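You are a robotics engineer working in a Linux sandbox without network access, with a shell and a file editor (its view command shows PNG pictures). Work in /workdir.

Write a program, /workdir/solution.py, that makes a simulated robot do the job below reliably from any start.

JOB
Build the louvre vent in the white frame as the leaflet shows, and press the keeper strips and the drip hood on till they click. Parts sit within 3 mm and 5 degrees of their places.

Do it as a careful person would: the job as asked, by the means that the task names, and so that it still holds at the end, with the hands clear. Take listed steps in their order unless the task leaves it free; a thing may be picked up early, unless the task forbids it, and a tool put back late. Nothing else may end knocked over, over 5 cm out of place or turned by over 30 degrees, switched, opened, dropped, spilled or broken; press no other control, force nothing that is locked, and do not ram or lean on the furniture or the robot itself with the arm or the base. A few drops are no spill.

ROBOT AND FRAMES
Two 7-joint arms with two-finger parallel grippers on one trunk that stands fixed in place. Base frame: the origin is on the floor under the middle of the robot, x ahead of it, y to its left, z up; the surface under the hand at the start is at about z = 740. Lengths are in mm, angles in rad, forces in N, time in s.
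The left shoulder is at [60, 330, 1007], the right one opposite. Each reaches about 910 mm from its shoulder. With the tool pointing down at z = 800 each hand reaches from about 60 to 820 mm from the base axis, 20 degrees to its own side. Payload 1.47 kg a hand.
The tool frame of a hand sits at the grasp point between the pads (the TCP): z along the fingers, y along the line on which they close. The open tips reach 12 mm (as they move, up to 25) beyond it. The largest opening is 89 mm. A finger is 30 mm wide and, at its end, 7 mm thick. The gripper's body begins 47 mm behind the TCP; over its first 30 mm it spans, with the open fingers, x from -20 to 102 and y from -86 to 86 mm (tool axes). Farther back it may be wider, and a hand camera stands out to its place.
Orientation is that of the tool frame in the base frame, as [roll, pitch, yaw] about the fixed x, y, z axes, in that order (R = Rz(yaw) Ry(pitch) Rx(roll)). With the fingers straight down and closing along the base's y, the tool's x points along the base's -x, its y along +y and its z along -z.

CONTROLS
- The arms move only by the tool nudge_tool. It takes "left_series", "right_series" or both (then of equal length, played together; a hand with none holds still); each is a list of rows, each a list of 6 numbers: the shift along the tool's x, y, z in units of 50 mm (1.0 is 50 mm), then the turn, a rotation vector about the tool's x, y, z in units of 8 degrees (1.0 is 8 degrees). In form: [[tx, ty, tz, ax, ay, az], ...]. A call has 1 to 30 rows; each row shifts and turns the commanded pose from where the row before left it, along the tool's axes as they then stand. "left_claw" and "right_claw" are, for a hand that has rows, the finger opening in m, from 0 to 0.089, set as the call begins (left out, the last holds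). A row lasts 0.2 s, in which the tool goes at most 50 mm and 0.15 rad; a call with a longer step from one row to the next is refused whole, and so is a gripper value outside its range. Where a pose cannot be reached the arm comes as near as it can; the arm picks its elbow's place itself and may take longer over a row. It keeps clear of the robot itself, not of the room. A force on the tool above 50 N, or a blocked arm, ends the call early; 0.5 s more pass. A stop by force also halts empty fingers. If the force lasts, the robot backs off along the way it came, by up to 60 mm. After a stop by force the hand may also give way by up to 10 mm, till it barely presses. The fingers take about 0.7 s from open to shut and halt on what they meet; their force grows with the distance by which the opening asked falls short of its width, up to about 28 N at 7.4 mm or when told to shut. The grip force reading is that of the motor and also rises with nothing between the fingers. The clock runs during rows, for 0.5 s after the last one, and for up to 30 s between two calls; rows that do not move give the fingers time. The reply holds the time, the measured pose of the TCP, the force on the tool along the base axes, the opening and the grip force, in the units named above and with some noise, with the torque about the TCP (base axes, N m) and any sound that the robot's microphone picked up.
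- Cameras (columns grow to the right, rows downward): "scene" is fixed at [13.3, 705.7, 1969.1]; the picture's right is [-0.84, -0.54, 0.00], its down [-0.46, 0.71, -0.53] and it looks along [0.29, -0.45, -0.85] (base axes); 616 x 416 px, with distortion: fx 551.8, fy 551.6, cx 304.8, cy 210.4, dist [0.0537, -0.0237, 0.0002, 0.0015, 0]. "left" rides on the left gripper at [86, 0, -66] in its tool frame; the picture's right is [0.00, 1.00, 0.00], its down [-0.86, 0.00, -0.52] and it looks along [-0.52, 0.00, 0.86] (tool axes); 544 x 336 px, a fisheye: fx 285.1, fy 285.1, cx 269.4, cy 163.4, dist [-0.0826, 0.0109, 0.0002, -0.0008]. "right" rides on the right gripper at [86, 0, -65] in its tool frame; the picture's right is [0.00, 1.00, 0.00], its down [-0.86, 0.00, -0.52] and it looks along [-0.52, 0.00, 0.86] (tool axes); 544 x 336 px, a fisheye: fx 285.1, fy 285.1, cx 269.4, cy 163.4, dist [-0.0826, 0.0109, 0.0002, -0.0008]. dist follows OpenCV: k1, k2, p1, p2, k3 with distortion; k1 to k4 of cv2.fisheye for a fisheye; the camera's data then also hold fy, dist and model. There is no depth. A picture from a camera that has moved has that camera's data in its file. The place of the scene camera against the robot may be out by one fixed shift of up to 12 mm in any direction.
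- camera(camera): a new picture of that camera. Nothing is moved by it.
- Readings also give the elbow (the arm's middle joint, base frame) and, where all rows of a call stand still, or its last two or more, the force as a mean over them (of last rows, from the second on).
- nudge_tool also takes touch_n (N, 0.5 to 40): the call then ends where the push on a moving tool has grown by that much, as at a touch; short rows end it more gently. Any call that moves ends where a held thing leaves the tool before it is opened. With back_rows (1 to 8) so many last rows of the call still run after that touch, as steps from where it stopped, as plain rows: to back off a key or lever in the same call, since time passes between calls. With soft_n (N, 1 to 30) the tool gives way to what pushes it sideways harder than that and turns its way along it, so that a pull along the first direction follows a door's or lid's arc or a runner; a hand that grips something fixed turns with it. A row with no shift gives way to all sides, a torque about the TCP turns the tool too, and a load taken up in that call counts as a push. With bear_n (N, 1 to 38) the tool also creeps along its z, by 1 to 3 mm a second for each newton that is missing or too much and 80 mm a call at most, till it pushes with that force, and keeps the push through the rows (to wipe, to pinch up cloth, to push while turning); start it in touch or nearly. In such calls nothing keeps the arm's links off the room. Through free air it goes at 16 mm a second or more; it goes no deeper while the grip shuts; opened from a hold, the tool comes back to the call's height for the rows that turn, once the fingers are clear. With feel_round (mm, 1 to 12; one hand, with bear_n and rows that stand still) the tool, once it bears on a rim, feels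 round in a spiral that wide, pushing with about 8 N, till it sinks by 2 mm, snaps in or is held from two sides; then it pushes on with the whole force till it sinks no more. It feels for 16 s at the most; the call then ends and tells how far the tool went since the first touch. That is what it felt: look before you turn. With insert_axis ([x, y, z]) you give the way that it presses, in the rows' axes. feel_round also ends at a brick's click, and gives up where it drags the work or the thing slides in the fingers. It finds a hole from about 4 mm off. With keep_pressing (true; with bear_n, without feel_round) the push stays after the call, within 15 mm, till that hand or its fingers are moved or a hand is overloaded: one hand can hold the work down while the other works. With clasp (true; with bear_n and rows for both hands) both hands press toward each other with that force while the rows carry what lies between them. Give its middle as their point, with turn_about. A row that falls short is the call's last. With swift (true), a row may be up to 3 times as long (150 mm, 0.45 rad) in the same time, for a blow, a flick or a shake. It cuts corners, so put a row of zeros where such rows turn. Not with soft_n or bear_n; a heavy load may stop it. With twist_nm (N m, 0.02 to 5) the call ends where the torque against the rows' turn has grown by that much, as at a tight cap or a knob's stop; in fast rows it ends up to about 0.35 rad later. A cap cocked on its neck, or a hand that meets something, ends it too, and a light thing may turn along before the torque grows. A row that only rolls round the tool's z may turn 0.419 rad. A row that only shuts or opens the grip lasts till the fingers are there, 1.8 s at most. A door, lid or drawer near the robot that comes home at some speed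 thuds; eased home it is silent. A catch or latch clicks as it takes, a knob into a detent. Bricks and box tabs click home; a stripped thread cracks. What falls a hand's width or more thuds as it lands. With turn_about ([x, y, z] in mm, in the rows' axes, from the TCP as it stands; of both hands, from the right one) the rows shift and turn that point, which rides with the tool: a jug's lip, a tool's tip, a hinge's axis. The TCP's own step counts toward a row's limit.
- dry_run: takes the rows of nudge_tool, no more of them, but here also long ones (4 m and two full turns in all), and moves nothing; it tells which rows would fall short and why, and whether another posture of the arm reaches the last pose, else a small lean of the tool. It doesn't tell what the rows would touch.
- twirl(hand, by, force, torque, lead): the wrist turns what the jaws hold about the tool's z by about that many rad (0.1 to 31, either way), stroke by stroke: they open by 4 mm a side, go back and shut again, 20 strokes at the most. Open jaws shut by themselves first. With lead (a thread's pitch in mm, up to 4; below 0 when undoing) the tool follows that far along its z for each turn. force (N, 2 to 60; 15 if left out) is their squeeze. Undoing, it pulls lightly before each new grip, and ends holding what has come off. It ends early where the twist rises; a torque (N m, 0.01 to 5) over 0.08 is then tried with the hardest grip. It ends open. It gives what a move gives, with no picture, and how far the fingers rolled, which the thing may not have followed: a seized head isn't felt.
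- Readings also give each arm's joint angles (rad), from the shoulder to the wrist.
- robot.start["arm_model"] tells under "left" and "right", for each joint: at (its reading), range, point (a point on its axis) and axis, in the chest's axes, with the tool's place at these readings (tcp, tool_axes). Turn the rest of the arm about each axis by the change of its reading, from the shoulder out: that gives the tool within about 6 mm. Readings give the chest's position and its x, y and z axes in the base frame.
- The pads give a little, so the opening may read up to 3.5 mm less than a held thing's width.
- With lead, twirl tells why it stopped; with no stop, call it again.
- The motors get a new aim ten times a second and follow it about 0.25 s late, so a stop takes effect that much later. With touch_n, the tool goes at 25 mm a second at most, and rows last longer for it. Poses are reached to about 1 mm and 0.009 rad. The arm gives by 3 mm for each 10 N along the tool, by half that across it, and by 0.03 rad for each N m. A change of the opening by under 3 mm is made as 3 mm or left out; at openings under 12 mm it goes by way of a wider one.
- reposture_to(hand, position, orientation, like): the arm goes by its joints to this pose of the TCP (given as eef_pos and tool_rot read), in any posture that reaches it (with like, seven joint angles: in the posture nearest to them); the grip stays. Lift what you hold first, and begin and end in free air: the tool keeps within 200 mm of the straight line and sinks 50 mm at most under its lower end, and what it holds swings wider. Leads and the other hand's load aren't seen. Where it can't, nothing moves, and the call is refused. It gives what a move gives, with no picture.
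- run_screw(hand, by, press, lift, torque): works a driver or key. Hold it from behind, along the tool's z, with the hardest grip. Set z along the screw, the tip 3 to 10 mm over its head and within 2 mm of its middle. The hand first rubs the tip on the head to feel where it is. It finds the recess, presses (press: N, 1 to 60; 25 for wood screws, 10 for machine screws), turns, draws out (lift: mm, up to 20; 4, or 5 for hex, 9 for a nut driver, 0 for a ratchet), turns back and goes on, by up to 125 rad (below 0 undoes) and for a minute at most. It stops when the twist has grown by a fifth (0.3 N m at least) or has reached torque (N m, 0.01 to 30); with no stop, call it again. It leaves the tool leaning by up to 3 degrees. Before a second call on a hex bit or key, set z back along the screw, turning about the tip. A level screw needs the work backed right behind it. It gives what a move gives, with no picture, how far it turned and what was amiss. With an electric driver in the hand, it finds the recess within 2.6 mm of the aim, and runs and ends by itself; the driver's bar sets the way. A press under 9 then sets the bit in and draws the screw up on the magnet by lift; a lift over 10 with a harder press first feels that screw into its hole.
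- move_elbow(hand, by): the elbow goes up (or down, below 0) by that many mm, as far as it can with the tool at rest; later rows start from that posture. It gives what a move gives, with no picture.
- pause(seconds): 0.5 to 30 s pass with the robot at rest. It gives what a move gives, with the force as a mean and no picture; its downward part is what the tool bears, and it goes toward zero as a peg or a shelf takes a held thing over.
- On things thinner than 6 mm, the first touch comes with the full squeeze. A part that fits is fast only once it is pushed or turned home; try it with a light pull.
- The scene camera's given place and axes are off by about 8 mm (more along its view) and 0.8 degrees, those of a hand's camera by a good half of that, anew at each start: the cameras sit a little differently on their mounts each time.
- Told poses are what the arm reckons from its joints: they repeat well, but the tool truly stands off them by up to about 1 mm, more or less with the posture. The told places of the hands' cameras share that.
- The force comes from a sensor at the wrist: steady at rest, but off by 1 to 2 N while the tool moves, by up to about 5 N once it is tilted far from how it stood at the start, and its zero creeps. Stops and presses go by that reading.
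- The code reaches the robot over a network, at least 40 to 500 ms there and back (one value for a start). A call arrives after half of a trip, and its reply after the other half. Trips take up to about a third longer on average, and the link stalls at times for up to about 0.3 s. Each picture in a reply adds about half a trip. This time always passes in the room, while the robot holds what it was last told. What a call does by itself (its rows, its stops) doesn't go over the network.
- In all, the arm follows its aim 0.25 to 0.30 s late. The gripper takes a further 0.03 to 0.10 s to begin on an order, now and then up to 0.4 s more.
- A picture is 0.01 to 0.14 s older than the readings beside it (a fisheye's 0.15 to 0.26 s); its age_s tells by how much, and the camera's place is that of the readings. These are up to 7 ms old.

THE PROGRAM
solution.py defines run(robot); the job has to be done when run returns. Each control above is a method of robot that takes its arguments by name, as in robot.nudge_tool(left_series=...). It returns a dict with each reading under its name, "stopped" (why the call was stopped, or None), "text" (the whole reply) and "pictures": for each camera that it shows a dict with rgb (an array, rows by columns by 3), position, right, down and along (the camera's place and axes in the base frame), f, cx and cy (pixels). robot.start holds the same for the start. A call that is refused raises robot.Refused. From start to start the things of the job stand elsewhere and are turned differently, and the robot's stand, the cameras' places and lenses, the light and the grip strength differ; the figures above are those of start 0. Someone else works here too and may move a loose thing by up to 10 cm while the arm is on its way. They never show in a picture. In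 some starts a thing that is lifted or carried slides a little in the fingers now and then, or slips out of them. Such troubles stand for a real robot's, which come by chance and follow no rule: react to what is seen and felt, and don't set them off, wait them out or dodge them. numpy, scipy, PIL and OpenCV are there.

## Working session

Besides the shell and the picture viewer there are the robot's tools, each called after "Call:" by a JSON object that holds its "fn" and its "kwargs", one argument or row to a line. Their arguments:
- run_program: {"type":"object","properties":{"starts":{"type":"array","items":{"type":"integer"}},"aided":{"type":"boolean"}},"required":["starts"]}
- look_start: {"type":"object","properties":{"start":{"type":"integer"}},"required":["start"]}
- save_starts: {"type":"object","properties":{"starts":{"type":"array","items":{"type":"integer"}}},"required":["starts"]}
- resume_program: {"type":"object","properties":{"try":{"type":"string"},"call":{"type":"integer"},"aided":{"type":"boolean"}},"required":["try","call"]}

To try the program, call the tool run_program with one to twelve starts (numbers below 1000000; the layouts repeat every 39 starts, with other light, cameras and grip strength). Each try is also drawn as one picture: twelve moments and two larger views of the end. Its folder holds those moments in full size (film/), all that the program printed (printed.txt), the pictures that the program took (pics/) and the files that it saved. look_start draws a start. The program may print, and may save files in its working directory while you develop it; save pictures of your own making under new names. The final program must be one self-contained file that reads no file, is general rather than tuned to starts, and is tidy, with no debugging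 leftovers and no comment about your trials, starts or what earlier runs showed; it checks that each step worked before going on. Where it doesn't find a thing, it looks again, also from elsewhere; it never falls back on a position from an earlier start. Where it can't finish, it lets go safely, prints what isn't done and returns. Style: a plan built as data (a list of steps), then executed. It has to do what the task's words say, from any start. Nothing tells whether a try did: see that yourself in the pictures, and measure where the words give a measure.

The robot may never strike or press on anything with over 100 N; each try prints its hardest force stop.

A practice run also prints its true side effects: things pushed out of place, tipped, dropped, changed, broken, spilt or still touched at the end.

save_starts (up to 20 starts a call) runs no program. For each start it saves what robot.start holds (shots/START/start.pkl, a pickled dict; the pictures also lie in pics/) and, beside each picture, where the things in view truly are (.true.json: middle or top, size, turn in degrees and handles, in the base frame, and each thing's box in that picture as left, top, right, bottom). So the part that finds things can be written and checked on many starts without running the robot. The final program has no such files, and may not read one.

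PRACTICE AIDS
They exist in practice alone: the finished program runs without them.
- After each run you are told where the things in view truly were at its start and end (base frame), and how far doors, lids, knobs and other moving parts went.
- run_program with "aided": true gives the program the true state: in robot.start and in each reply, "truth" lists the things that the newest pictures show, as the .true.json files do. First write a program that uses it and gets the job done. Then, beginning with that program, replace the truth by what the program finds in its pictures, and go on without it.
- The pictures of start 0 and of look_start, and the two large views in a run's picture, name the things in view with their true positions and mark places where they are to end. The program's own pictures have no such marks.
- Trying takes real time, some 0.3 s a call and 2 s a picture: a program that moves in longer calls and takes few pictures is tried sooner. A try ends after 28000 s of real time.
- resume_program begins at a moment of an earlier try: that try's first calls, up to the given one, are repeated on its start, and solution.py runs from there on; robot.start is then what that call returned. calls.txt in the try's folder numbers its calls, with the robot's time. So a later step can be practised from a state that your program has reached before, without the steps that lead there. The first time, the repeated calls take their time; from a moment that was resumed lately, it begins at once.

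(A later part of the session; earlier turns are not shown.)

```bash
cd /workdir; cat src/g_job.py; cat dev/slidex.py dev/dbg.py
```

```text
# ---------------------------------------------------------------- building

@dataclass
class Carry:
    hand: Hand
    grasp: Grasp
    variant: np.ndarray = None  # how the part is turned on its way into its seat, if it goes there
    track: tuple = ()           # else the poses through which it goes to a spot where it is taken anew


PLAY_IN_HAND = {COMB: (1, 0.3, 3, 0.4, 2, 0.4), HOOD: (2, 1.5, 3, 5, 2, 0.5)}  # shifts and turns, in tool axes


def handiest(costs):
    """Of the holds whose costs are given, the three cheapest of each hand."""
    ranked = sorted(costs, key=lambda hold: (hold[0].side, costs[hold]))
    return [hold for _, holds in itertools.groupby(ranked, lambda hold: hold[0]) for hold in list(holds)[:3]]


class Builder(Bench):
    """Picks the parts up and builds them in."""

    def __init__(self, robot):
        super().__init__(robot)
        self.in_hand, self.last_seen, self.hand_at_frame = None, None, None

    @property
    def clicks(self):
        return sum(hand.clicks for hand in self.hands)

    def course(self, grasp, kind, poses):
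        """The tool poses that hold a part in the given poses, after one in free air over the first."""
        tools = [pose @ grasp.tool for pose in poses]
        return [self.raised(grasp.opening, kind and Thing(kind, inv(grasp.tool)), tools[0]), *tools]

    def cost(self, hand, grasp, part, poses):
        """How awkward it is to hold the part in a series of poses; infinite where it cannot be done."""
        above, *_, tool = self.course(grasp, part.kind, poses)
        strain = hand.effort(above, tool)
        if strain > 8:
            return math.inf
        room = clearance(hand_shape(grasp.opening), tool, [self.top, *self.obstacles(part)])
        if room < 0.3 or clearance(hand_shape(grasp.opening), above, self.fixed) < 12:
            return math.inf
        return strain + max(0, 3 - room)

    def holds(self, part, grasps):
        """The cost of each hand and grasp that can take the part where it is."""
        costs = {(hand, grasp): grasp.cost + self.cost(hand, grasp, part, [grasp.taking(part)])
                 for hand in self.hands for grasp in grasps}
        return {hold: cost for hold, cost in costs.items() if cost < math.inf}

    def way_in(self, step, variant):
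        return [self.frame.pose @ step.seat @ variant @ shift(z=height) for height in step.way]

    def seating(self, hold, part, step):
        """The cost of leading the part into its seat with this hold, and the variant that is best for that."""
        costs = [40 * math.sqrt(1 - variant[2, 2]) + self.cost(*hold, part, self.way_in(step, variant))
                 for variant in step.variants]
        return min(costs), step.variants[np.argmin(costs)]

    def relays(self, part, picks, ends):
        """Yields cost and carry for the ways to set a part down at a spot from which it can go to its seat."""
        firsts, seconds = handiest(picks), handiest(ends)
        for x, y, angle in itertools.product(range(-90, 211, 60), (-330, -260, -190, 190, 260, 330), range(0, 360, 30)):
            spot = self.frame.pose @ shift(x, y) @ turn('z', angle)
            if clearance(part.kind.hull, spot, self.obstacles(part)) > 40:
                onward = min((ends[hold] + self.cost(*hold, part, [spot]) for hold in seconds), default=math.inf)
                for hold in firsts if onward < math.inf else ():
                    yield onward + picks[hold] + self.cost(*hold, part, [spot]), Carry(*hold, track=(spot,))

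    def tracks(self, part, ends):
        """Yields cost and track for the ways to slide a part over the table's edge, or at least nearer to it."""
        for y in (-320, -285, -355):
            corners = [shift(*(self.frame.pose @ shift(x, y) - part.pose)[:3, 3]) @ part.pose for x in (90, 180)]
            if norm((corners[0] - part.pose)[:3, 3]) > 80:
                yield 40, (corners[0],)
            for angle in (0, 180):
                end = self.top.pose @ shift(20, y) @ turn('z', angle)
                onward = min((cost + self.cost(*hold, part, [end]) for hold, cost in ends.items()), default=math.inf)
                yield from ((onward, track) for track in [(end,), *[(corner, end) for corner in corners]])

    def slides(self, part, ends):
        """Yields cost and carry for the free tracks along which a hand can slide the part."""
        firsts = self.holds(part, SLIDING)
        for cost, track in self.tracks(part, ends):
            poses = [pose for a, b in zip((part.pose, *track), track) for pose in between(a, b, 25, 15)[1:]]
            rooms = [clearance(part.kind.hull, pose, self.obstacles(part)) for pose in poses]
            for hand, grasp in handiest(firsts) if cost < math.inf and min(rooms) > 3 else ():
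                tools = [pose @ grasp.tool for pose in (part.pose, *poses[::-3][::-1])]
                effort = hand.follow(tools)[1].min(initial=math.inf) * len(tools) / 3 + 30 / min(rooms)
                yield cost + grasp.cost + effort + sum(self.cost(hand, grasp, part, [pose]) for pose in track), \
                    Carry(hand, grasp, track=track)

    def turns(self, part):
        """Yields cost and carry for the ways to turn a far part on the spot, so that a leaning hand can take it."""
        for (hand, grasp), cost in self.holds(part, TURNING).items():
            if clearance(part.kind.hull, grasp.taking(part), self.obstacles(part)) > 3:
                yield cost, Carry(hand, grasp, track=(grasp.taking(part),))

    def choices(self, part, step):
        """Yields groups of costs and carries: first those that lead straight into the seat, then the roundabout."""
        picks = self.holds(part, GRASPS[part.kind])
        seatings = {hold: self.seating(hold, part, step) for hold in picks}
        yield [(picks[hold] + cost, Carry(*hold, variant)) for hold, (cost, variant) in seatings.items()]
        ends = {hold: self.seating(hold, part, step)[0] + hold[1].cost
                for hold in itertools.product(self.hands, GRASPS[part.kind])}
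        ends = {hold: cost for hold, cost in ends.items() if cost < math.inf}
        picks.update(self.holds(part, MAKESHIFT.get(part.kind, ())))
        yield self.slides(part, ends) if part.kind is HOOD else self.relays(part, picks, ends)
        yield self.turns(part)

    def plan_carry(self, part, step):
        for options in self.choices(part, step):
            cost, carry = min(options, key=lambda option: option[0], default=(math.inf, None))
            if cost < math.inf:
                return carry
        raise Trouble(f'the {part.kind.name} cannot be reached')

    def look_over(self, part, carry):
        """Brings the hand over the part, the last joint a quarter turn off, and takes a picture from the side."""
        hand, course = carry.hand, self.course(carry.grasp, part.kind, [carry.grasp.taking(part)])
        self.park(but=hand)
        turned = [joints - np.eye(7)[6] * math.copysign(math.pi / 2, joints[6]) * s
                  for joints in hand.ranked_postures(course, hand.joints) for s in (1, -1)]
        try:
            self.swing_to(hand, [joints for joints in turned if abs(joints[6]) < JOINT_HIGH[6]], WIDE_OPEN)
        except Trouble:
            return self.look(part.pose[:3, 3], 2, 240)
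        return [hand.shoot()]

    def confirm(self, part, shots):
        """Corrects the part's pose from close by; tells whether it is there at all.

        Unless the part has been moved, its heading is better known from the many earlier pictures.
        """
        shape, others, trials = part.kind.shape, self.things(part), []
        for across in (0, 5, -5, 10, -10):
            rough = fit_on_plane(shots, shape, part.pose @ shift(y=across), others, (5, 3, 1.5))[0]
            trials.append(fit_on_plane(shots, shape, slid_along(shots, shape, rough, others), others, (2, 1, 0.7)))
        new_pose, new_fit = max(trials, key=lambda trial: trial[1].support)
        part.pose, fit = fit_on_plane(shots, shape, part.pose, others, (2, 1.5, 1, 1), (3, 3, 1, 0.005))
        if new_fit.support > fit.support + (0 if norm(difference(part.pose, new_pose)) > 3 else 0.15):
            part.pose, fit = new_pose, new_fit
        return fit.support > 0.52

    def candidates(self, kind):
        """Yields the known parts of a kind, the surest first, then those that a new search turns up."""
        yield from sorted([part for part in self.loose if part.kind is kind], key=lambda part: -part.merit)[:1]
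        for part in self.find_again(kind, self.last_seen):
            self.loose.append(part)
            yield part

    def approach(self, step):
        """Ends with a hand over a part that has just been seen in its place; gives the part and the carry."""
        for part in self.candidates(step.kind):
            for _ in range(4):
                carry, before = self.plan_carry(part, step), part.pose
                if not self.confirm(part, self.look_over(part, carry)):
                    break
                cost = self.cost(carry.hand, carry.grasp, part, [carry.grasp.taking(part)])
                if norm(difference(before, part.pose)) < 6 and cost < math.inf:
                    return part, carry
            self.loose.remove(part)
            self.racks.pop(part, None)
            self.last_seen = part.pose[:3, 3]
        raise Trouble(f'no {step.kind.name} is to be found')

    @staticmethod
    def descend(hand, goal, stride=5.0):
        """Moves toward the goal for as long as it gets on; gives the distance that is left."""
        left = math.inf
        while True:
            touched = hand.move(goal, stride, touch=4)
            before, left = left, norm(difference(hand.pose, goal)[:3])
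            if not touched or left > before - 1:
                return left

    @staticmethod
    def check_grip(hand, grasp):
        if not (max(1.2, grasp.width - 3.5) < hand.gap < grasp.width + 2.5 and hand.reading('grip_force') > 6):
            raise Trouble('the part is not in the fingers')

    def pick_up(self, part, hand, grasp):
        above, tool = self.course(grasp, part.kind, [grasp.taking(part)])
        self.travel(hand, [above, tool], grasp.opening)
        hand.move(shift(z=55) @ tool, stride=25)
        if self.descend(hand, tool) > 4:
            raise Trouble(f'something keeps the hand from the {part.kind.name}')
        hand.grip(grasp.closing)
        hand.load = Thing(part.kind, motion(difference(hand.pose, tool) * [1, 0, 1, 0, 1, 0]) @ inv(grasp.tool))
        self.in_hand = part, hand, grasp
        self.loose.remove(part)
        self.check_grip(hand, grasp)
        hand.move(shift(z=25) @ tool, stride=8)
        if self.height(grasp.opening, None, tool) < 0:
            hand.move(shift(50, 0, 55) @ tool, stride=12)
        hand.move(self.raised(hand.gap, hand.load, hand.aim), stride=20)
        self.check_grip(hand, grasp)

    def slide(self, part, hand, grasp, track):
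        """Pinches the part with the finger tips on the table, and slides it along the track as far as it goes."""
        poses = [pose for a, b in zip((grasp.taking(part), *track), track) for pose in between(a, b, 80, 30)]
        above, tool, *onward = self.course(grasp, None, poses)
        self.travel(hand, [above, tool, *onward], grasp.opening)
        self.descend(hand, shift(z=3) @ tool)
        hand.move(shift(z=-5) @ tool, stride=1, touch=3)
        height = (hand.pose - tool)[2, 3]
        if height > 2:
            raise Trouble(f'something keeps the hand from the {part.kind.name}')
        hand.move(shift(z=height - 3) @ tool)
        hand.grip(grasp.closing)
        with contextlib.suppress(Trouble):
            for pose in track:
                if hand.move(shift(z=height - 2.5) @ pose @ grasp.tool, stride=5, touch=20):
                    break
        reached = hand.pose @ inv(grasp.tool)
        part.pose, part.merit = shift(*reached[:2, 3], self.table) @ turn('z', heading(reached)), 2.0
        hand.grip(grasp.opening)

    def release(self, hand, grasp):
        hand.grip(grasp.opening)
        hand.load, self.in_hand = None, None

    def set_down(self, spot):
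        part, hand, grasp = self.in_hand
        self.travel(hand, self.course(grasp, part.kind, [spot]))
        self.check_grip(hand, grasp)
        self.descend(hand, spot @ shift(z=-1) @ inv(hand.load.pose), 3)
        self.release(hand, grasp)
        part.pose, part.merit = spot, 2.0
        self.loose.append(part)

    @staticmethod
    def measure(hand):
        """Corrects from a picture how the load sits in the hand."""
        shot, load = hand.shoot(), hand.load
        starts = [shift(z=slid) @ load.pose for slid in (0, 4, 8)]
        fits = [fit_edges([shot], load.kind.shape, lambda values, _: inv(hand.mount) @ motion(values) @ start,
                          PLAY_IN_HAND[load.kind], (6, 4, 2, 1, 0.7)) for start in starts]
        best = np.argmax([fit.support for fit in fits])
        load.pose = motion(fits[best].values) @ starts[best]

    def lead_in(self, hand, way, step):
        """Leads the load along its way. Gives None if it got in, else the torque about its cross axis."""
        tools = [pose @ inv(hand.load.pose) for pose in way]
        hand.move(shift(z=8) @ tools[0], stride=10, still=2)
        aims = [hand.correct(tool) for tool in tools]
        self.descend(hand, aims[0], 4)
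        free, clicks = hand.feel(), hand.clicks
        for aim in aims[1:]:
            left = self.descend(hand, aim, 2.5)
            torque = (hand.feel() - free)[1] @ way[0][:3, 1]
            if left > step.slack or (abs(torque) > 200 and aim is not aims[-1]):
                return torque
        if step.push:
            hand.bear(np.array([0, 0, -step.push]), free[0])
        return torque if step.push and hand.clicks == clicks and left > 2 else None

    def build_in(self, step, variant):
        part, hand, grasp = self.in_hand
        self.travel(hand, self.course(grasp, part.kind, self.way_in(step, variant)))
        above, along = hand.aim, 0.0
        for across in (0, 0, 0.8, -0.8, 1.6, -1.6):
            self.check_grip(hand, grasp)
            if part.kind in PLAY_IN_HAND:
                self.measure(hand)
            way = [pose @ shift(along, across) for pose in self.way_in(step, variant)]
            torque = self.lead_in(hand, way, step)
            if torque is None:
                break
            along += 0.7 * np.sign(torque) * (abs(torque) > 100)
            hand.move(way[0] @ inv(hand.load.pose), stride=5)
            hand.move(above, stride=10)
        else:
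            raise Trouble(f'the {part.kind.name} does not go in')
        self.release(hand, grasp)
        hand.move(way[-1] @ shift(z=35) @ inv(way[-1]) @ hand.aim, stride=8)
        part.pose = way[-1] @ shift(z=-step.way[-1]) @ inv(variant)

    def stroke(self, part, start, end, push=0):
        """Moves shut finger tips from start through end till they touch, and pushes on with so many N.

        Gives how far short of the end they stay.
        """
        costs = {(hand, tips): tips.cost + self.cost(hand, tips, part, [start, end]) + 3 * (hand is not self.hand_at_frame)
                 for hand in self.hands for tips in FINGER_TIPS}
        hand, tips = min(costs, key=costs.get)
        if costs[hand, tips] == math.inf:
            raise Trouble(f'the finger tips cannot get at the {part.kind.name}')
        direction = unit(end[:3, 3] - start[:3, 3])
        self.travel(hand, self.course(tips, None, [start, end]), 0)
        hand.move(start @ tips.tool, stride=12, still=2)
        free = hand.reading('ft_force')
        if hand.move(shift(*direction * 10) @ end @ tips.tool, stride=2, touch=5) and push:
            hand.bear(direction * push, free)
        short = direction @ (end @ tips.tool - hand.pose)[:3, 3]
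        hand.move(start @ tips.tool, stride=10)
        return short

    def press(self, part, spot, push=0):
        """Presses on a spot of the part; gives how much higher than in its seat the part is there."""
        height = self.stroke(part, part.pose @ spot @ shift(z=22), part.pose @ spot, push)
        if height < -2.5:
            self.last_seen = part.pose[:3, 3]
            raise Trouble(f'the {part.kind.name} has been lost')
        return height

    def settle(self, part, step, clicks):
        """Presses the part home, if need be after sweeping a raised end off a wall; tells whether it is seated."""
        for _ in range(3 if step.sweep is not None else 1):
            for along in step.presses:
                if self.clicks == clicks:
                    self.press(part, shift(along) @ step.top, step.firmness)
            height = self.press(part, step.top)
            if height < 2.5 and (not step.presses or self.clicks > clicks):
                return True
            for end in (1, -1) if step.sweep is not None else ():
                self.stroke(part, *[part.pose @ shift(end * along) @ step.sweep for along in (125, 95)])
        part.pose, part.merit = part.pose @ shift(z=height), 2.0
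        return False

    def attempt(self, step):
        for _ in range(5):
            part, carry = self.approach(step)
            if carry.grasp in SLIDING + TURNING:
                self.slide(part, carry.hand, carry.grasp, carry.track)
                continue
            self.pick_up(part, carry.hand, carry.grasp)
            if not carry.track:
                break
            self.set_down(carry.track[-1])
        else:
            raise Trouble(f'the {part.kind.name} cannot be brought to the frame')
        clicks, self.hand_at_frame = self.clicks, carry.hand
        self.build_in(step, carry.variant)
        if not self.settle(part, step, clicks):
            self.loose.append(part)
            raise (Jam if part.kind is SLAT else Trouble)(f'the {part.kind.name} is not in its seat')
        self.fixed.append(part)

    def let_go(self):
        """Puts back what a hand still holds, or else down where it is, and notes where it was left."""
        if self.in_hand is not None:
            part, hand, grasp = self.in_hand
            with contextlib.suppress(Trouble):
                self.check_grip(hand, grasp)
                return self.set_down(grasp.taking(part))
            with contextlib.suppress(Trouble):
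                self.check_grip(hand, grasp)
                self.descend(hand, shift(z=-self.height(hand.gap, hand.load, hand.aim)) @ hand.aim)
            self.last_seen = np.r_[hand.pose[:2, 3], self.table]
            self.release(hand, grasp)

    def carry_out(self, step):
        for attempts_left in reversed(range(4)):
            try:
                return self.attempt(step)
            except Trouble as trouble:
                self.let_go()
                if isinstance(trouble, Jam) or not attempts_left:
                    raise


def run(robot):
    builder, steps = Builder(robot), list(PLAN)
    try:
        builder.survey({kind: sum(step.kind is kind for step in steps) for kind in (SCREEN, COMB, KEEPER, HOOD, SLAT)})
        while steps:
            builder.carry_out(steps[0])
            steps.pop(0)
        print('The louvre vent is built.')
    except (Trouble, robot.Refused) as trouble:
        print(f'Stopped: {trouble}. Not done: ' + '; '.join(step.task for step in steps))
    with contextlib.suppress(Trouble, robot.Refused):
        builder.park()

# ---- slide experiments
def slide2(self, part, hand, grasp, track, press, closing, stride):
    poses = [pose for a, b in zip((grasp.taking(part), *track), track) for pose in between(a, b, 80, 30)]
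    above, tool, *onward = self.course(grasp, None, poses)
    self.travel(hand, [above, tool, *onward], grasp.opening)
    free = hand.feel()[0]
    self.descend(hand, shift(z=3) @ tool)
    hand.move(shift(z=-5) @ tool, stride=1, touch=3)
    height = (hand.pose - tool)[2, 3]
    hand.move(shift(z=height - press - 0.5) @ tool)
    f0 = hand.reading('ft_force') - free
    hand.grip(closing); g0 = hand.gap; f1 = hand.reading('ft_force') - free
    why = ''
    try:
        for pose in track:
            if hand.move(shift(z=height - press) @ pose @ grasp.tool, stride=stride, touch=20): why = 'touch'; break
    except Trouble as e: why = str(e)[45:85]
    reached = hand.pose @ inv(grasp.tool)
    log('SLIDE', press, closing, stride, 'h %.1f' % height, 'F %.0f %.0f' % (f0[2], f1[2]), (hand.reading('ft_force') - free).round(), 'gap', g0, hand.gap, 'short %.0f' % norm((reached - track[-1])[:2, 3]), why)
    part.pose, part.merit = shift(*reached[:2, 3], self.table) @ turn('z', heading(reached)), 2.0
    hand.grip(grasp.opening)
def _run(robot):
    b = Builder(robot)
    b.survey({SCREEN: 1, COMB: 2, KEEPER: 2, HOOD: 1})
    for i in (0, 1, 2): b.carry_out(PLAN[i])
    far = b.frame.pose @ shift(170, -330) @ turn('z', 25)
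    near = b.top.pose @ shift(20, -330)
    hand = b.hands[0]
    for k, (press, closing, stride) in enumerate([(p, c, 5) for _ in range(2) for p in (2.5, 1, 0) for c in (0, 23.5)] + [(-0.5, 0, 5), (-0.5, 23.5, 5), (4, 0, 5), (4, 23.5, 5)]):
        for goal in (near, far):
            part = [p for p in b.loose if p.kind is HOOD][0]
            goal = min((goal, goal @ turn('z', 180)), key=lambda g: abs(difference(part.pose, g)[5]))
            for again in range(3):
                holds = {h: c + 0.2 * hand.follow([p @ h[1].tool for p in between(part.pose, goal, 80, 30)])[1].min(initial=99) for h, c in b.holds(part, SLIDING).items() if h[0] is hand}
                grasp = min(holds, key=holds.get)[1]; before = part.pose
                if not b.confirm(part, b.look_over(part, Carry(hand, grasp))):
                    b.loose.remove(part); part = next(b.find_again(HOOD, (part.pose[:3, 3] + last[:3, 3]) / 2)); b.loose.append(part); log('LOST', P(part.pose))
                elif norm(difference(before, part.pose)) < 6: break
                else: log('OFF', difference(before, part.pose)[[0, 1, 5]])
            last = part.pose
            slide2(b, part, hand, grasp, (goal,), press, closing, stride)


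# ---- debugging suffix
import pickle, time, traceback
np.set_printoptions(precision=2, suppress=True, linewidth=200)
LOG = open('log.txt', 'w', buffering=1); REC = []; CTX = {'tag': '', 'n': 0, 'b': None}
def log(*a): print('%3d' % CTX['n'], *a, file=LOG)
def wrap(owner, name, after=None, before=None):
    raw = owner.__dict__[name] if isinstance(owner, type) else owner[name]
    static = isinstance(raw, staticmethod); f = raw.__func__ if static else raw
    def g(*a, **k):
        old = CTX['tag']; CTX['tag'] = name if name not in ('call', 'shoot', 'feel', 'move', 'swing_to') else old
        if before: before(*a, **k)
        t = time.process_time()
        try: r = f(*a, **k)
        except Trouble as e:
            if not getattr(e, 'seen', 0): log('   TROUBLE in', name, e); e.seen = 1
            raise
        finally: CTX['tag'] = old
        CTX['dt'] = time.process_time() - t
        if after: after(r, *a, **k)
        return r
    if isinstance(owner, type): setattr(owner, name, staticmethod(g) if static else g)
    else: owner[name] = g
def P(p): return '(%.1f %.1f %.1f|%.1f)' % (*p[:3, 3], heading(p))
def _call(r, h, control, **k):
    CTX['n'] += 1
    if h.reading('grip_force') > 10: CTX['gap'] = h.gap
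    for l in h.readings['text'].split('\n'):
        if 'heard' in l: log('   ', l, 'F', h.reading('ft_force'))
    if r and "row's line" not in r: log('    STOP', r)
wrap(Hand, 'call', _call)
def _shoot(s, h):
    CTX['n'] += 1; b = CTX['b']
    REC.append(dict(joints=h.joints, leverage=s.leverage, side=h.side, tool=s.tool, gap=h.gap, mount=h.mount, cal=h.calibrated, tag=CTX['tag'], n=CTX['n'],
                    pic=dict(rgb=s.rgb.astype(np.uint8), f=s.focal[0], fy=s.focal[1], cx=s.centre[0], cy=s.centre[1], dist=list(s.lens[3::-1])),
                    load=h.load and (h.load.kind.name, h.load.pose), fixed=[(t.kind.name, t.pose) for t in b.fixed], loose=[(t.kind.name, t.pose) for t in b.loose], focus=CTX.get('focus')))
wrap(Hand, 'shoot', _shoot)
_fit = fit_edges
def fit_edges(*a, **k):
    r = _fit(*a, **k); CTX['fits'] = (CTX.get('fits', []) + [r])[-12:]; return r
def focus(part): CTX['focus'] = (part.kind.name, part.pose)
wrap(Builder, '__init__', lambda r, b, robot: CTX.update(b=b))
wrap(globals(), 'calibrate', lambda r, *a: log('calibrate', r is not None and P(r), 'sup', np.array([f.support for f in CTX['fits'][-7:]]), *[h.offsets for h in a[0]], '%.0fs' % CTX['dt']))
wrap(globals(), 'search', lambda r, kind, n, shots, *a: log('search', kind.name, len(shots), '%.1fs' % CTX['dt'], ' '.join('%.2f%s' % (t.merit, P(t.pose)) for t in r[:n + 1])))
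wrap(Builder, 'attempt', None, lambda b, step: log('==', step.task, 't', b.hands[0].readings['time_s']))
def G(g):
    z = g.tool[:3, 2]; return 'grasp(%.0f %.0f %.0f|lean %.0f %.0f|yaw %.0f)' % (*g.tool[:3, 3], math.degrees(math.asin(-z[0])), math.degrees(math.asin(-z[1])), heading(g.tool))
wrap(Builder, 'plan_carry', lambda c, b, part, step: log(' plan', P(part.pose), c.hand.side, G(c.grasp), ' > '.join(map(P, c.track)) if c.track else 'lean %.0f' % math.degrees(math.acos(min(1, c.variant[2, 2]))), '%.1fs' % CTX['dt']))
wrap(Builder, 'look_over', None, lambda b, part, c: focus(part))
wrap(Builder, 'confirm', lambda r, b, part, s: log(' confirm', r, difference(CTX['focus'][1], part.pose)[[0, 1, 2, 5]], 'sup', np.array([f.support for f in CTX['fits'][-10::2]]), '%.2f' % CTX['fits'][-1].support, CTX['fits'][-1].count))
wrap(Builder, 'pick_up', lambda r, b, part, h, g: log(' picked gap', h.gap, 'grip', h.reading('grip_force')))
wrap(Builder, 'measure', lambda r, h: log(' measure load', difference(inv(CTX['b'].in_hand[2].tool), h.load.pose), 'sup', np.array([f.support for f in CTX['fits'][-3:]]), 'gap', h.gap))
def _feel(r, h):
    CTX['feels'] = (CTX.get('feels', []) + [r])[-8:]
    if CTX['tag'] == 'lead_in':
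        if CTX.get('free') is None: CTX['free'] = r; return
        ax = CTX['way'][0][:3, :3]; d = (r - CTX['free']) @ ax
        log('   at', difference(CTX['way'][-1], h.pose @ h.load.pose)[:3], 'F', d[0], 'M', d[1].round())
wrap(Hand, 'feel', _feel)
wrap(Builder, 'lead_in', lambda r, b, h, way, step: log(' lead_in ->', r, difference(way[-1], h.pose @ h.load.pose)[:3], 'F', h.reading('ft_force')), lambda b, h, way, step: CTX.update(free=None, way=way))
wrap(Builder, 'descend')
_move = Hand.move
def move(h, *a, **k):
    r = _move(h, *a, **k)
    if CTX['tag'] == 'bear': CTX['bear'].append(h.reading('ft_force').round().astype(int).tolist())
    return r
Hand.move = move
wrap(Hand, 'bear', lambda r, h, p, f: log('   bear', p, len(CTX['bear']), CTX['bear'][-4:]), lambda *a: CTX.update(bear=[]))
wrap(Builder, 'slide', lambda r, b, part, h, g, t: log(' slid to', P(part.pose), 'gap', CTX.get('gap')))
wrap(globals(), 'table_edge', lambda r, shots, f: log('edge', difference(f, r)[0]))
wrap(Builder, 'stroke', lambda r, b, part, s, e, f=0: log('  stroke', f, 'N short %.1f' % r, difference(part.pose, e)[:3]))
for _n in ('set_down', 'let_go', 'build_in', 'approach'): wrap(Builder, _n)
_routes = Bench.routes
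def routes(self, hand, start, end):
    for i, r in enumerate(_routes(self, hand, start, end)):
        CTX['detour'] = i; CTX['tries'] = CTX.get('tries', 0) + 1
        yield r
Bench.routes = routes
wrap(Bench, 'swing_to', lambda r, b, h, p, o=None: CTX['tries'] > 2 and log('    route', CTX['tries'], 'detour', CTX['detour'], h.joints), lambda b, h, p, o=None: CTX.update(tries=0))
_swing = Hand.swing
def swing(self, joints):
    try: _swing(self, joints)
    except self.robot.Refused as e: log('    REFUSED', self.side, self.joints, '->', joints, e); raise
    if abs(self.joints - joints).max() > 0.1: log('    other posture', joints, self.joints)
Hand.swing = swing
_run = run
def run(robot):
    t = time.time()
    try: _run(robot)
    except Exception: traceback.print_exc(file=LOG); raise
    finally:
        log('end: cpu %.0f wall %.0f' % (time.process_time(), time.time() - t)); pickle.dump(REC, open('rec.pkl', 'wb'))
```

```bash
cd /workdir; cat src/b_vision.py src/c_find.py; cat tmp/common.py tmp/ed.py
```

```text
# ---------------------------------------------------------------- pictures

CAMERA_TILT = 31.06
CAMERA_MOUNT = shift(86.5, 0, -66.4) @ turn('y', -CAMERA_TILT) @ turn('z', 90)


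class Shot:
    """A picture of a hand's camera. Its pose follows the hand's mount as that is refined."""

    def __init__(self, hand, picture):
        self.hand, self.tool, self.leverage = hand, hand.pose, hand.leverage
        self.rgb = picture['rgb'].astype(np.float32)
        self.focal = np.array([picture['f'], picture['fy']])
        self.centre = np.array([picture['cx'], picture['cy']])
        self.lens = np.r_[picture['dist'][3::-1], 1]
        rows, columns = np.indices(self.rgb.shape[:2])
        covered = (np.hypot(columns - self.centre[0], rows - self.centre[1]) > 266).astype(np.uint8)
        for corners in hand_prisms(hand.gap)[:7]:
            outline = self.pixels(moved(inv(hand.mount), corners.reshape(-1, 3)))
            cv2.fillConvexPoly(covered, cv2.convexHull(outline.astype(np.int32)), 1)
        covered[[0, -1]] = covered[:, [0, -1]] = 1
        margin = 7 if hand.calibrated else 35
        covered[4:-4, 4:-4] = cv2.dilate(covered[4:-4, 4:-4], np.ones((margin, margin), np.uint8))
        self.clear = 1 - cv2.dilate(covered, np.ones((3, 3), np.uint8))

    @property
    def camera(self):
        return self.tool @ self.hand.mount

    def pixels(self, points):
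        """Where points that are given in the camera's axes appear."""
        radius = np.hypot(points[..., 0], points[..., 1]) + 1e-9
        angle = np.minimum(np.arctan2(radius, points[..., 2]), 1.5)
        scale = angle * np.polyval(self.lens, angle * angle) / radius
        return self.centre + self.focal * points[..., :2] * scale[..., None]

    def project(self, points):
        return self.pixels(moved(inv(self.camera), points))

    def shows(self, pixels):
        column = np.clip(pixels[..., 0].round().astype(int), 0, self.clear.shape[1] - 1)
        row = np.clip(pixels[..., 1].round().astype(int), 0, self.clear.shape[0] - 1)
        return self.clear[row, column] > 0


def sample(image, pixels, smooth=cv2.INTER_LINEAR):
    pixels = pixels.astype(np.float32)
    return cv2.remap(image, pixels[..., 0], pixels[..., 1], smooth)


def table_colour(shot, height):
    """The commonest colour over the middle of the table."""
    grid = np.stack(np.meshgrid(np.arange(380, 900, 14.0), np.arange(-300, 700, 14.0), [height]), -1)[:, :, 0]
    pixels = shot.project(grid)
    colours = sample(shot.rgb, pixels)[shot.shows(pixels)] + 4
    if len(colours) < 20:
        return np.median(shot.rgb.reshape(-1, 3), 0)
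    colours = colours[::1 + len(colours) // 600]
    tone = np.c_[np.log(colours).mean(1) / 0.1, np.log(colours[:, 0] / colours[:, 2]) / 0.04]
    alike = norm(tone[:, None] - tone, axis=2) < 1
    return np.median(colours[alike[alike.sum(1).argmax()]], 0)


# ---------------------------------------------------------------- fitting a shape to edges

def visible_edges(shot, shape, view, blockers):
    """Indices, pixels and image normals of the edge points in sight; view is the shape's pose in the camera."""
    pixels = shot.pixels(moved(view, shape.points))
    along = shot.pixels(moved(view, shape.points + shape.tangents)) - pixels
    index = np.flatnonzero(shot.shows(pixels) & (norm(along, axis=1) > 0.15))
    index = index[~shape.hides(shape.points[index], inv(view)[:3, 3])]
    for thing in blockers:
        to_thing = inv(thing.pose) @ shot.camera
        index = index[~thing.kind.hull.hides(moved(to_thing @ view, shape.points[index]), to_thing[:3, 3])]
    return index, pixels[index], unit(along[index, ::-1] * [-1, 1])


def nearest_edges(shot, pixels, normals, width):
    """For each pixel: how far along its normal the likeliest edge lies, and that edge's contrast."""
    steps = np.arange(-int(2.5 * width) - 3, int(2.5 * width) + 3.1, 0.5)
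    line = pixels[:, None] + normals[:, None] * steps[:, None]
    sideways = normals[:, None, ::-1] * [-1, 1]
    profile = sum(sample(shot.rgb, line + k * sideways, cv2.INTER_CUBIC) for k in (-1.5, -0.5, 0.5, 1.5)) / 4
    light = np.maximum(profile, 0) ** 2.2
    slope = norm(light[:, 4:] - light[:, :-4] + light[:, 3:-1] - light[:, 1:-3], axis=2)
    slope /= 11.4 * np.maximum(profile.mean((1, 2)), 20)[:, None] ** 1.2
    before, here, after, steps = slope[:, :-2], slope[:, 1:-1], slope[:, 2:], steps[3:-3]
    merit = (here >= before) * (here > after) * np.sqrt(here) * np.exp(-0.5 * (steps / width) ** 2)
    best = np.arange(len(pixels)), merit.argmax(1)
    bend = np.minimum(before[best] - 2 * here[best] + after[best], -1e-6)
    offsets = steps[best[1]] + 0.5 * np.clip(0.5 * (before[best] - after[best]) / bend, -1, 1)
    return offsets, here[best] * (merit[best] > 0) * (abs(offsets) < 2.5 * width)


def unambiguous(pixels, normals, offsets, reach):
    """Rules out matches that could as well belong to a neighbouring edge of the shape."""
    across = normals @ pixels.T - (normals * pixels).sum(1)[:, None]
    tangents = normals[:, ::-1] * [-1, 1]
    beside = abs(tangents @ pixels.T - (tangents * pixels).sum(1)[:, None]) < reach[:, None]
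    rivals = beside & (abs(normals @ normals.T) > 0.9) & (abs(across) > 0.25)
    return ~(rivals & ((abs(across - offsets[:, None]) < abs(offsets)[:, None]) | (abs(across) < 1.5))).any(1)


@dataclass
class Fit:
    values: np.ndarray
    doubt: np.ndarray
    support: float
    count: int


def fit_edges(shots, shape, view, spread, widths, blockers=()):
    """Finds the values for which view(values, shot), the shape's pose in the camera, fits the pictures' edges.

    spread tells how far from zero each value is expected, widths how far (px) each round searches.
    """
    spread = np.array(spread, float)
    values, probes = np.zeros(len(spread)), np.eye(len(spread)) * 0.01
    for width in widths:
        slopes, misses, weights, found, count = [np.zeros((0, len(spread)))], [[]], [[]], 0, 0
        for shot in shots:
            pose = view(values, shot)
            index, pixels, normals = visible_edges(shot, shape, pose, blockers)
            if len(index) == 0:
                continue
            points = shape.points[index]
            offsets, contrast = nearest_edges(shot, pixels, normals, width)
            found += ((abs(offsets) < 1) * np.minimum(contrast / 6, 1)).sum()
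            count += len(index)
            reach = 0.6 * shape.spacing * shot.focal[0] / norm(moved(pose, points), axis=1)
            used = (contrast > 2) & unambiguous(pixels, normals, offsets, reach)
            shifts = np.array([shot.pixels(moved(view(values + probe, shot), points)) - pixels for probe in probes])
            slopes.append((shifts * normals).sum(2).T[used] / 0.01)
            misses.append(offsets[used])
            weights.append(np.minimum(contrast[used] / 10, 1) ** 2)
        slopes, misses, weights = np.vstack(slopes), np.concatenate(misses), np.concatenate(weights)
        step = np.zeros(len(spread))
        for scale in np.array([3, 2, 1.5, 1, 1, 1]) * max(0.3, width / 3):
            weighted = slopes.T * weights / (1 + ((misses - slopes @ step) / scale) ** 2)
            stiffness = weighted @ slopes + np.diag(0.25 / spread ** 2)
            step = np.linalg.solve(stiffness, weighted @ misses - 0.25 * values / spread ** 2)
        values = values + step
    return Fit(values, 0.5 * np.sqrt(np.diag(inv(stiffness))), found / max(count, 1), count)


def slide(values):
    return shift(*values[:3]) @ turn('z', values[3])


def fit_on_plane(shots, shape, pose, blockers, widths=(3, 1.5, 1, 0.7), spread=(20, 20, 0.01, 8)):
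    """Refines the place and heading of a shape; gives the pose, at the height it had, and the fit."""
    fit = fit_edges(shots, shape, lambda values, shot: inv(shot.camera) @ pose @ slide(values),
                    spread, widths, blockers)
    return pose @ slide(fit.values * [1, 1, 0, 1]), fit


def slid_along(shots, shape, pose, blockers, reach=60):
    """The pose, shifted along the shape's length to where its edges show best."""
    offsets = np.arange(-reach, reach + 0.5)
    score = -0.002 * abs(offsets)
    for shot in shots:
        view = inv(shot.camera) @ pose
        index, _, normals = visible_edges(shot, shape, view, blockers)
        if len(index):
            pixels = shot.pixels(moved(view, shape.points[index] + np.outer(offsets, [1, 0, 0])[:, None]))
            before, after = sample(shot.rgb, pixels - normals), sample(shot.rgb, pixels + normals)
            contrast = np.minimum(norm(after - before, axis=2) / (norm(after + before, axis=2) + 60), 0.1)
            crosswise = abs(shape.tangents[index, 0]) < 0.9
            score += np.where(shot.shows(pixels), contrast, contrast[reach]) @ np.where(crosswise, 30, 5)
    return pose @ shift(offsets[score.argmax()])


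def mount_by_fingers(shots):
    """The pose of a camera in its tool frame, from the outline of the open fingers in the mean of its pictures."""
    mean, shape = copy.copy(shots[0]), open_fingers_shape()
    mean.rgb, mean.clear = np.mean([shot.rgb for shot in shots], 0), np.pad(np.ones_like(mean.clear)[1:-1, 1:-1], 1)
    starts = [CAMERA_MOUNT @ shift(*offset) for offset in itertools.product((0, -4, 4), (0, -4, 4), (0, -7, 7))]
    fits = [fit_edges([mean], shape, lambda values, _: inv(motion(values) @ start),
                      (5, 5, 5, 0.4, 0.4, 0.4), (8, 5, 3, 2, 1, 0.7)) for start in starts]
    best = np.argmax([fit.support for fit in fits])
    return motion(fits[best].values) @ starts[best]


def calibrate(hands, shots, shape, pose):
    """Refines the frame's pose together with the cameras' mounts and the joints' zeros; gives None if it fits badly.

    The fingers tell where each camera stands from its TCP, and the frame how it is turned about that.
    The edges of thin walls are easily taken for each other, so it also starts anew from beside the best so far.
    """
    def own(values, hand):
        """A hand's share of the values: the turn of its camera and the offsets of its joints."""
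        share = values[4:].reshape(len(hands), 10)[hands.index(hand)]
        return motion(np.r_[0, 0, 0, share[:3]]), share[3:]

    def view(values, shot):
        twist, offsets = own(start + values, shot.hand)
        return inv(shot.tool @ motion(offsets @ shot.leverage) @ twist @ shot.hand.mount) @ pose @ slide(start + values)

    for hand in hands:
        hand.mount = mount_by_fingers([shot for shot in shots if shot.hand is hand])
    spread = [10, 10, 0.5, 2] + ([1] * 3 + [0.05] * 7) * len(hands)
    best, support = np.zeros(len(spread)), 0
    for aside in ((0, 0), (0, 0), (0, 4), (0, -4), (4, 0), (-4, 0), (0, 0)):
        start = best + np.pad(aside, (0, len(spread) - 2))
        fit = fit_edges(shots, shape, view, spread, (6, 4, 3, 2, 1.5, 1, 0.7, 0.7))
        if fit.support > support:
            best, support = start + fit.values, fit.support
    if support < 0.7:
        return None
    for hand in hands:
        twist, hand.offsets = own(best, hand)
        hand.mount, hand.calibrated = twist @ hand.mount, True
    for shot in shots:
        shot.tool = shot.tool @ motion(shot.hand.offsets @ shot.leverage)
    return pose @ slide(best)


# ---------------------------------------------------------------- the things of the job

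def ramp(value, none, full):
    return np.clip((value - none) / (full - none), 0, 1)


def blueness(rgb):
    return (rgb[..., 2] - rgb[..., 0]) / (rgb.mean(-1) + 0.1)


COLOURS = {  # from 0 to 1, of colours that are given as multiples of the table's
    'red': lambda rgb: ramp(rgb[..., 0] / (rgb[..., 1] + 0.05), 1.3, 1.8),
    'white': lambda rgb: ramp(rgb.mean(-1), 1.0, 1.25),
    'paper': lambda rgb: ramp(blueness(rgb), 0.0, 0.06) * ramp(rgb.mean(-1), 0.7, 0.9),
    'black': lambda rgb: ramp(rgb[..., 0], 0.8, 0.5) * ramp(blueness(rgb), -0.2, 0),
    'bluish': lambda rgb: ramp(rgb[..., 2] - rgb[..., 0], -0.05, 0.1) * ramp(rgb[..., 0], 1.0, 0.8),
    'blue': lambda rgb: ramp(blueness(rgb), 0.02, 0.2) * ramp(rgb[..., 2], 0.35, 0.65),
}


@dataclass(eq=False)
class Kind:
    name: str
    shape: Shape          # what its edges look like
    hull: Shape           # what it hides and is in the way of
    colour: str
    level: float          # the height of the face by which it is found
    patches: list         # rectangles (x0, x1, y0, y1) that have the colour, seen from above
    feet: tuple = (0,)    # heights at which it may stand, on the table or in a rack
    symmetric: bool = True


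def bar(length, width, height, edges_above=-math.inf):
    return Shape([box(-length / 2, length / 2, -width / 2, width / 2, 0, height)], 4, edges_above)


FRAME = Kind('frame', frame_shape(), frame_shape(), 'red', 34.7, [(-127, -114, -55, 55)], symmetric=False)
LEAFLET = Kind('leaflet', Shape([prism([(0, 0), (0.2, 0), (142.2, 265), (142, 265)], 0, -210, 210)], 10),
               Shape([prism([(-8, 0), (290, 0), (150, 272), (132, 272)], 0, -220, 220)], 12),
               'paper', 0, [(-205, 205, 3, 12)], symmetric=False)
SCREEN = Kind('screen', screen_shape(), Shape([box(-106, 106, -78, 78, 0, 5), box(-1.5, 1.5, -20, 20, 5, 17)]),
              'blue', 5, [(-103, 103, 71, 75), (-103, 103, -75, -71), (-2, 2, -70, 70)])
COMB = Kind('comb', comb_shape(), bar(213, 12, COMB_HEIGHT), 'black', COMB_HEIGHT, [(-104, 104, -4, 4)], (0, 4), False)
SLAT = Kind('slat', bar(188, 3, 38, 17), bar(188, 3, 38), 'bluish', 38, [(-92, 92, 0, 0)], (5,))
KEEPER = Kind('keeper strip', bar(212, 19, 12.4), bar(212, 19, 12.4), 'white', 12.4, [(-104, 104, -7, 7)])
HOOD = Kind('drip hood', hood_shape(), hood_shape(), 'blue', 14.7, [(-71, 71, -10, 7)], symmetric=False)


@dataclass(eq=False)
class Thing:
    kind: Kind
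    pose: np.ndarray
    merit: float = 0.0

    def distance(self, points):
        return self.kind.hull.distance(moved(inv(self.pose), points))

    def outline(self):
        return moved(self.pose, self.kind.hull.points)


def overhead_view(shots, grid, table):
    """At each point of a level grid: the mean colour, in multiples of the table's, and the mean edge.

    An edge is a complex number: its strength, up to 1, at twice the angle of its normal.
    """
    colours, edges, weights = 0, 0, 1e-6
    for shot in shots:
        pixels, sight = shot.project(grid), shot.camera[:3, 3] - grid
        weight = shot.shows(pixels) * (300 * sight[..., 2] / (sight ** 2).sum(-1)) ** 3
        colour = sample(shot.rgb, pixels) / table_colour(shot, table)
        tone = np.log(colour + 0.15)
        slope = (cv2.Sobel(tone, -1, 1, 0) + 1j * cv2.Sobel(tone, -1, 0, 1)) ** 2
        colours = colours + weight[..., None] * colour
        edges = edges + weight * slope.sum(-1) / (abs(slope).sum(-1) + 0.15)
        weights = weights + weight
    return colours / weights[..., None], edges / weights


def likely_poses(kind, shots, area, table, others, grain=2.0):
    """Yields scores and poses, best first, at which the kind's top face shows its colour and its edges."""
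    x0, x1, y0, y1 = area
    grid = np.stack(np.meshgrid(np.arange(x0, x1, grain), np.arange(y0, y1, grain), [table]), -1)[:, :, 0]
    colours, edges = overhead_view(shots, grid + [0, 0, kind.level + np.mean(kind.feet)], table)
    colours = COLOURS[kind.colour](colours)
    for thing in others:
        local, hull = moved(inv(thing.pose), grid)[..., :2], thing.kind.hull
        colours[((local > hull.low[:2]) & (local < hull.high[:2])).all(-1)] = 0
    level = (abs(kind.shape.points[:, 2] - kind.level) < 0.5) & (abs(kind.shape.tangents[:, 2]) < 0.01)
    rim, tangents = kind.shape.points[level], kind.shape.tangents[level]
    face = np.array([(x, y, 0) for x0, x1, y0, y1 in kind.patches
                     for x in np.linspace(x0, x1, 9) for y in np.linspace(y0, y1, 5)])
    margin = int(2 * norm(rim, axis=1).max() / grain) + 4
    colours, edges = np.pad(colours, margin), np.pad(edges, margin)
    best, angles = np.zeros(colours.shape), np.zeros(colours.shape)
    coloured = np.flatnonzero(colours > 0.25)
    for angle in np.arange(0, 180 if kind.symmetric else 360, 2.0):
        turned = turn('z', angle)
        to_face, to_rim = [(moved(turned, points) / grain).round().astype(int) @ [1, colours.shape[1], 0]
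                           for points in (face, rim)]
        cells = coloured - to_face[len(face) // 2]
        cells = cells[colours.take(cells[:, None] + to_face[::6]).mean(1) > 0.35]
        normals = -(moved(turned, tangents) @ [1, 1j, 0]) ** 2
        score = (edges.take(cells[:, None] + to_rim) @ normals.conj()).real / len(rim)
        score *= colours.take(cells[:, None] + to_face).mean(1)
        better = score > best.flat[cells]
        best.flat[cells[better]], angles.flat[cells[better]] = score[better], angle
    best, angles = best[margin:-margin, margin:-margin], angles[margin:-margin, margin:-margin]
    while best.max() > 0.1:
        peak = np.unravel_index(best.argmax(), best.shape)
        pose = shift(*grid[peak]) @ turn('z', angles[peak])
        yield best[peak], pose
        best[(abs(moved(inv(pose), grid)[..., :2]) < kind.shape.high[:2] * [1, 0.5] + 8).all(-1)] = 0


def table_edge(shots, frame):
    """The frame's pose, drawn back to the long edge before it at which the table's colour ends."""
    steps = np.arange(-400, -130, 1.5)
    grid = moved(frame, np.stack(np.meshgrid(steps, np.arange(-400, 400, 1.5), [0]), -1)[:, :, 0])
    colours, edges = overhead_view(shots, grid, frame[2, 3])
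    bare = ramp(norm(colours - 1, axis=2), 0.5, 0.2)
    strength = (edges.real[:, :-6] * bare[:, 6:]).mean(0)
    return frame @ shift(steps[np.convolve(strength, (1, 2, 3, 2, 1), 'same').argmax()])


def best_shots(shots, point, count=6):
    """The pictures that show the point largest."""
    showing = [shot for shot in shots if shot.shows(shot.project(point + np.eye(3) * 40)).any()]
    return sorted(showing, key=lambda shot: norm(shot.camera[:3, 3] - point))[:count]


def search(kind, count, shots, area, table, others):
    """Up to so many things of a kind within the area, the surest first, that stand clear of the others."""
    found = []
    for score, seed in itertools.islice(likely_poses(kind, shots, area, table, others), 2 * count + 3):
        near = best_shots(shots, seed[:3, 3])
        flips = (0, 180) if kind in (COMB, HOOD) else (0,)
        trials = [fit_on_plane(near, kind.shape, seed @ shift(z=foot) @ turn('z', flip), others)
                  for foot in kind.feet for flip in flips]
        pose, fit = max(trials, key=lambda trial: trial[1].support)
        pose, fit = fit_on_plane(near, kind.shape, slid_along(near, kind.shape, pose, others), others, (1.5, 1, 0.7))
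        found.append(Thing(kind, pose, math.sqrt(score) * fit.support * min(1, fit.count / 60)))
    kept = []
    for thing in sorted(found, key=lambda thing: -thing.merit):
        if all((other.distance(thing.outline()) < -0.5).mean() < 0.03 for other in [*others, *kept]):
            kept.append(thing)
    return kept
import pickle,glob,time,sys,os
for f in sorted(glob.glob('/workdir/src/[abc]_*.py')): exec(compile(open(f).read(),f,'exec'))
exec(open('/workdir/dev/pv.py').read())
np.set_printoptions(precision=2,suppress=True,linewidth=170)
lay=pickle.load(open('/workdir/tmp/lay.pkl','rb'))
M0=np.eye(4); M0[:3,:3]=np.array([[0,1,0],[-0.8566,0,-0.5159],[-0.5159,0,0.8566]]).T; M0[:3,3]=86.5,0,-66.4
def mkshot(h,pic,T,gap,lev=None):
    h.pose,h.gap,h.leverage=T,gap,lev; return Shot(h,pic)
class H:
    def __init__(s): s.mount=M0.copy(); s.calibrated=False
def load(s):
    V=pickle.load(open(f'/workdir/runs/021_start{s}/views.pkl','rb')); hands={'left':H(),'right':H()}; out=[]
    for v in V:
        T=np.eye(4); T[:3,3]=v['pose'][0]; T[:3,:3]=v['pose'][1]
        sh=mkshot(hands[v['h']],v['pic'],T,v['gap']); sh.tag=v['tag']; out.append(sh)
    return list(hands.values()),out
def true_frame(s):
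    S=[t['centre'] for t in lay[s%39] if t['name']=='louvre slat']; return shift(np.median([s[0] for s in S])+44,np.median([s[1] for s in S])-270,740)
STARTS=(0,4,7,9,15,18,22,26,29,30,32,38)
def truth(s,kind):
    nm={'screen':'insect screen','comb':'black slat comb','slat':'louvre slat','keeper strip':'white keeper strip','drip hood':'drip hood','leaflet':'leaflet'}
    if kind is FRAME: return [true_frame(s)@shift(1)]
    T=lay[s%39]
    if kind is LEAFLET: T=[t for t in pickle.load(open(f'/workdir/runs/021_start{s}/things.pkl','rb')) if t['name']=='leaflet' and -200<t['centre'][1]<400]
    out=[]
    for t in T:
        if t['name']==nm[kind.name]:
            P=shift(*t['centre'][:2],t['foot_top_z'][0])@turn('z',t['yaw']+(90 if kind in(SCREEN,COMB,KEEPER) else 0))
            out.append(P@shift(0,-96.5) if kind is LEAFLET else P)
    return out
def err(s,kind,P):
    best=None
    for T in truth(s,kind):
        for f in ((0,180) if kind in (SCREEN,SLAT,KEEPER) else (0,)):
            d=difference(T@turn('z',f),P)[[0,1,2,5]]
            if best is None or norm(d)<norm(best): best=d
    return best if best is not None else np.full(4,999.)
def calibrated(s):
    cal=pickle.load(open('/workdir/tmp/cal.pkl','rb')); hands,shots=load(s)
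    for h,m in zip(hands,cal[s][1]): h.mount=m
    return hands,shots,cal[s][0]
AREA=(240,1080,-640,700)
def draw(sh,things,sc=1.5,gam=0.8):
    im=cv2.resize((255*(sh.rgb/255)**gam).astype(np.uint8),None,fx=sc,fy=sc,interpolation=cv2.INTER_CUBIC)
    for t in things:
        idx,px,n=visible_edges(sh,t.kind.shape,inv(sh.camera)@t.pose,())
        for p in px: cv2.circle(im,tuple(np.round(((p+.5)*sc-.5)*8).astype(int)),6,(255,0,255),-1,cv2.LINE_AA,3)
    return np.ascontiguousarray(im[::-1,::-1])
KINDS={k.name:k for k in (FRAME,LEAFLET,SCREEN,COMB,SLAT,KEEPER,HOOD)}
def rec(run,tags=None):
    out=[]
    for r in pickle.load(open(glob.glob(f'/workdir/runs/{int(run):03d}_*/rec.pkl')[0] if str(run).isdigit() else f'/workdir/runs/{run}/rec.pkl','rb')):
        if tags and r['tag'] not in tags: continue
        h=H(); h.mount=r['mount']; h.calibrated=r['cal']; h.side=r['side']
        sh=mkshot(h,r['pic'],r['tool'],r['gap'],r.get('leverage')); sh.tag=r['tag']; sh.joints=r.get('joints'); sh.n=r['n']; sh.gap=r['gap']
        sh.load=r['load'] and Thing(KINDS[r['load'][0]],r['load'][1]); sh.focus=r['focus'] and Thing(KINDS[r['focus'][0]],r['focus'][1])
        sh.fixed=[Thing(KINDS[n],p) for n,p in r['fixed']]; sh.loose=[Thing(KINDS[n],p) for n,p in r['loose']]
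        out.append(sh)
    return out
def sub(f,a,b):
    f='/workdir/'+f; s=open(f).read(); assert s.count(a)==1,(f,s.count(a),a); open(f,'w').write(s.replace(a,b))
def between(f,a,b,new):
    f='/workdir/'+f; s=open(f).read(); i=s.index(a); j=s.index(b,i+1) if b else len(s); open(f,'w').write(s[:i]+new+s[j:])

A,B,C,D,E,F,G=[f'src/{n}.py' for n in 'a_geometry b_vision c_find d_robot e_plan f_bench g_job'.split()]
```

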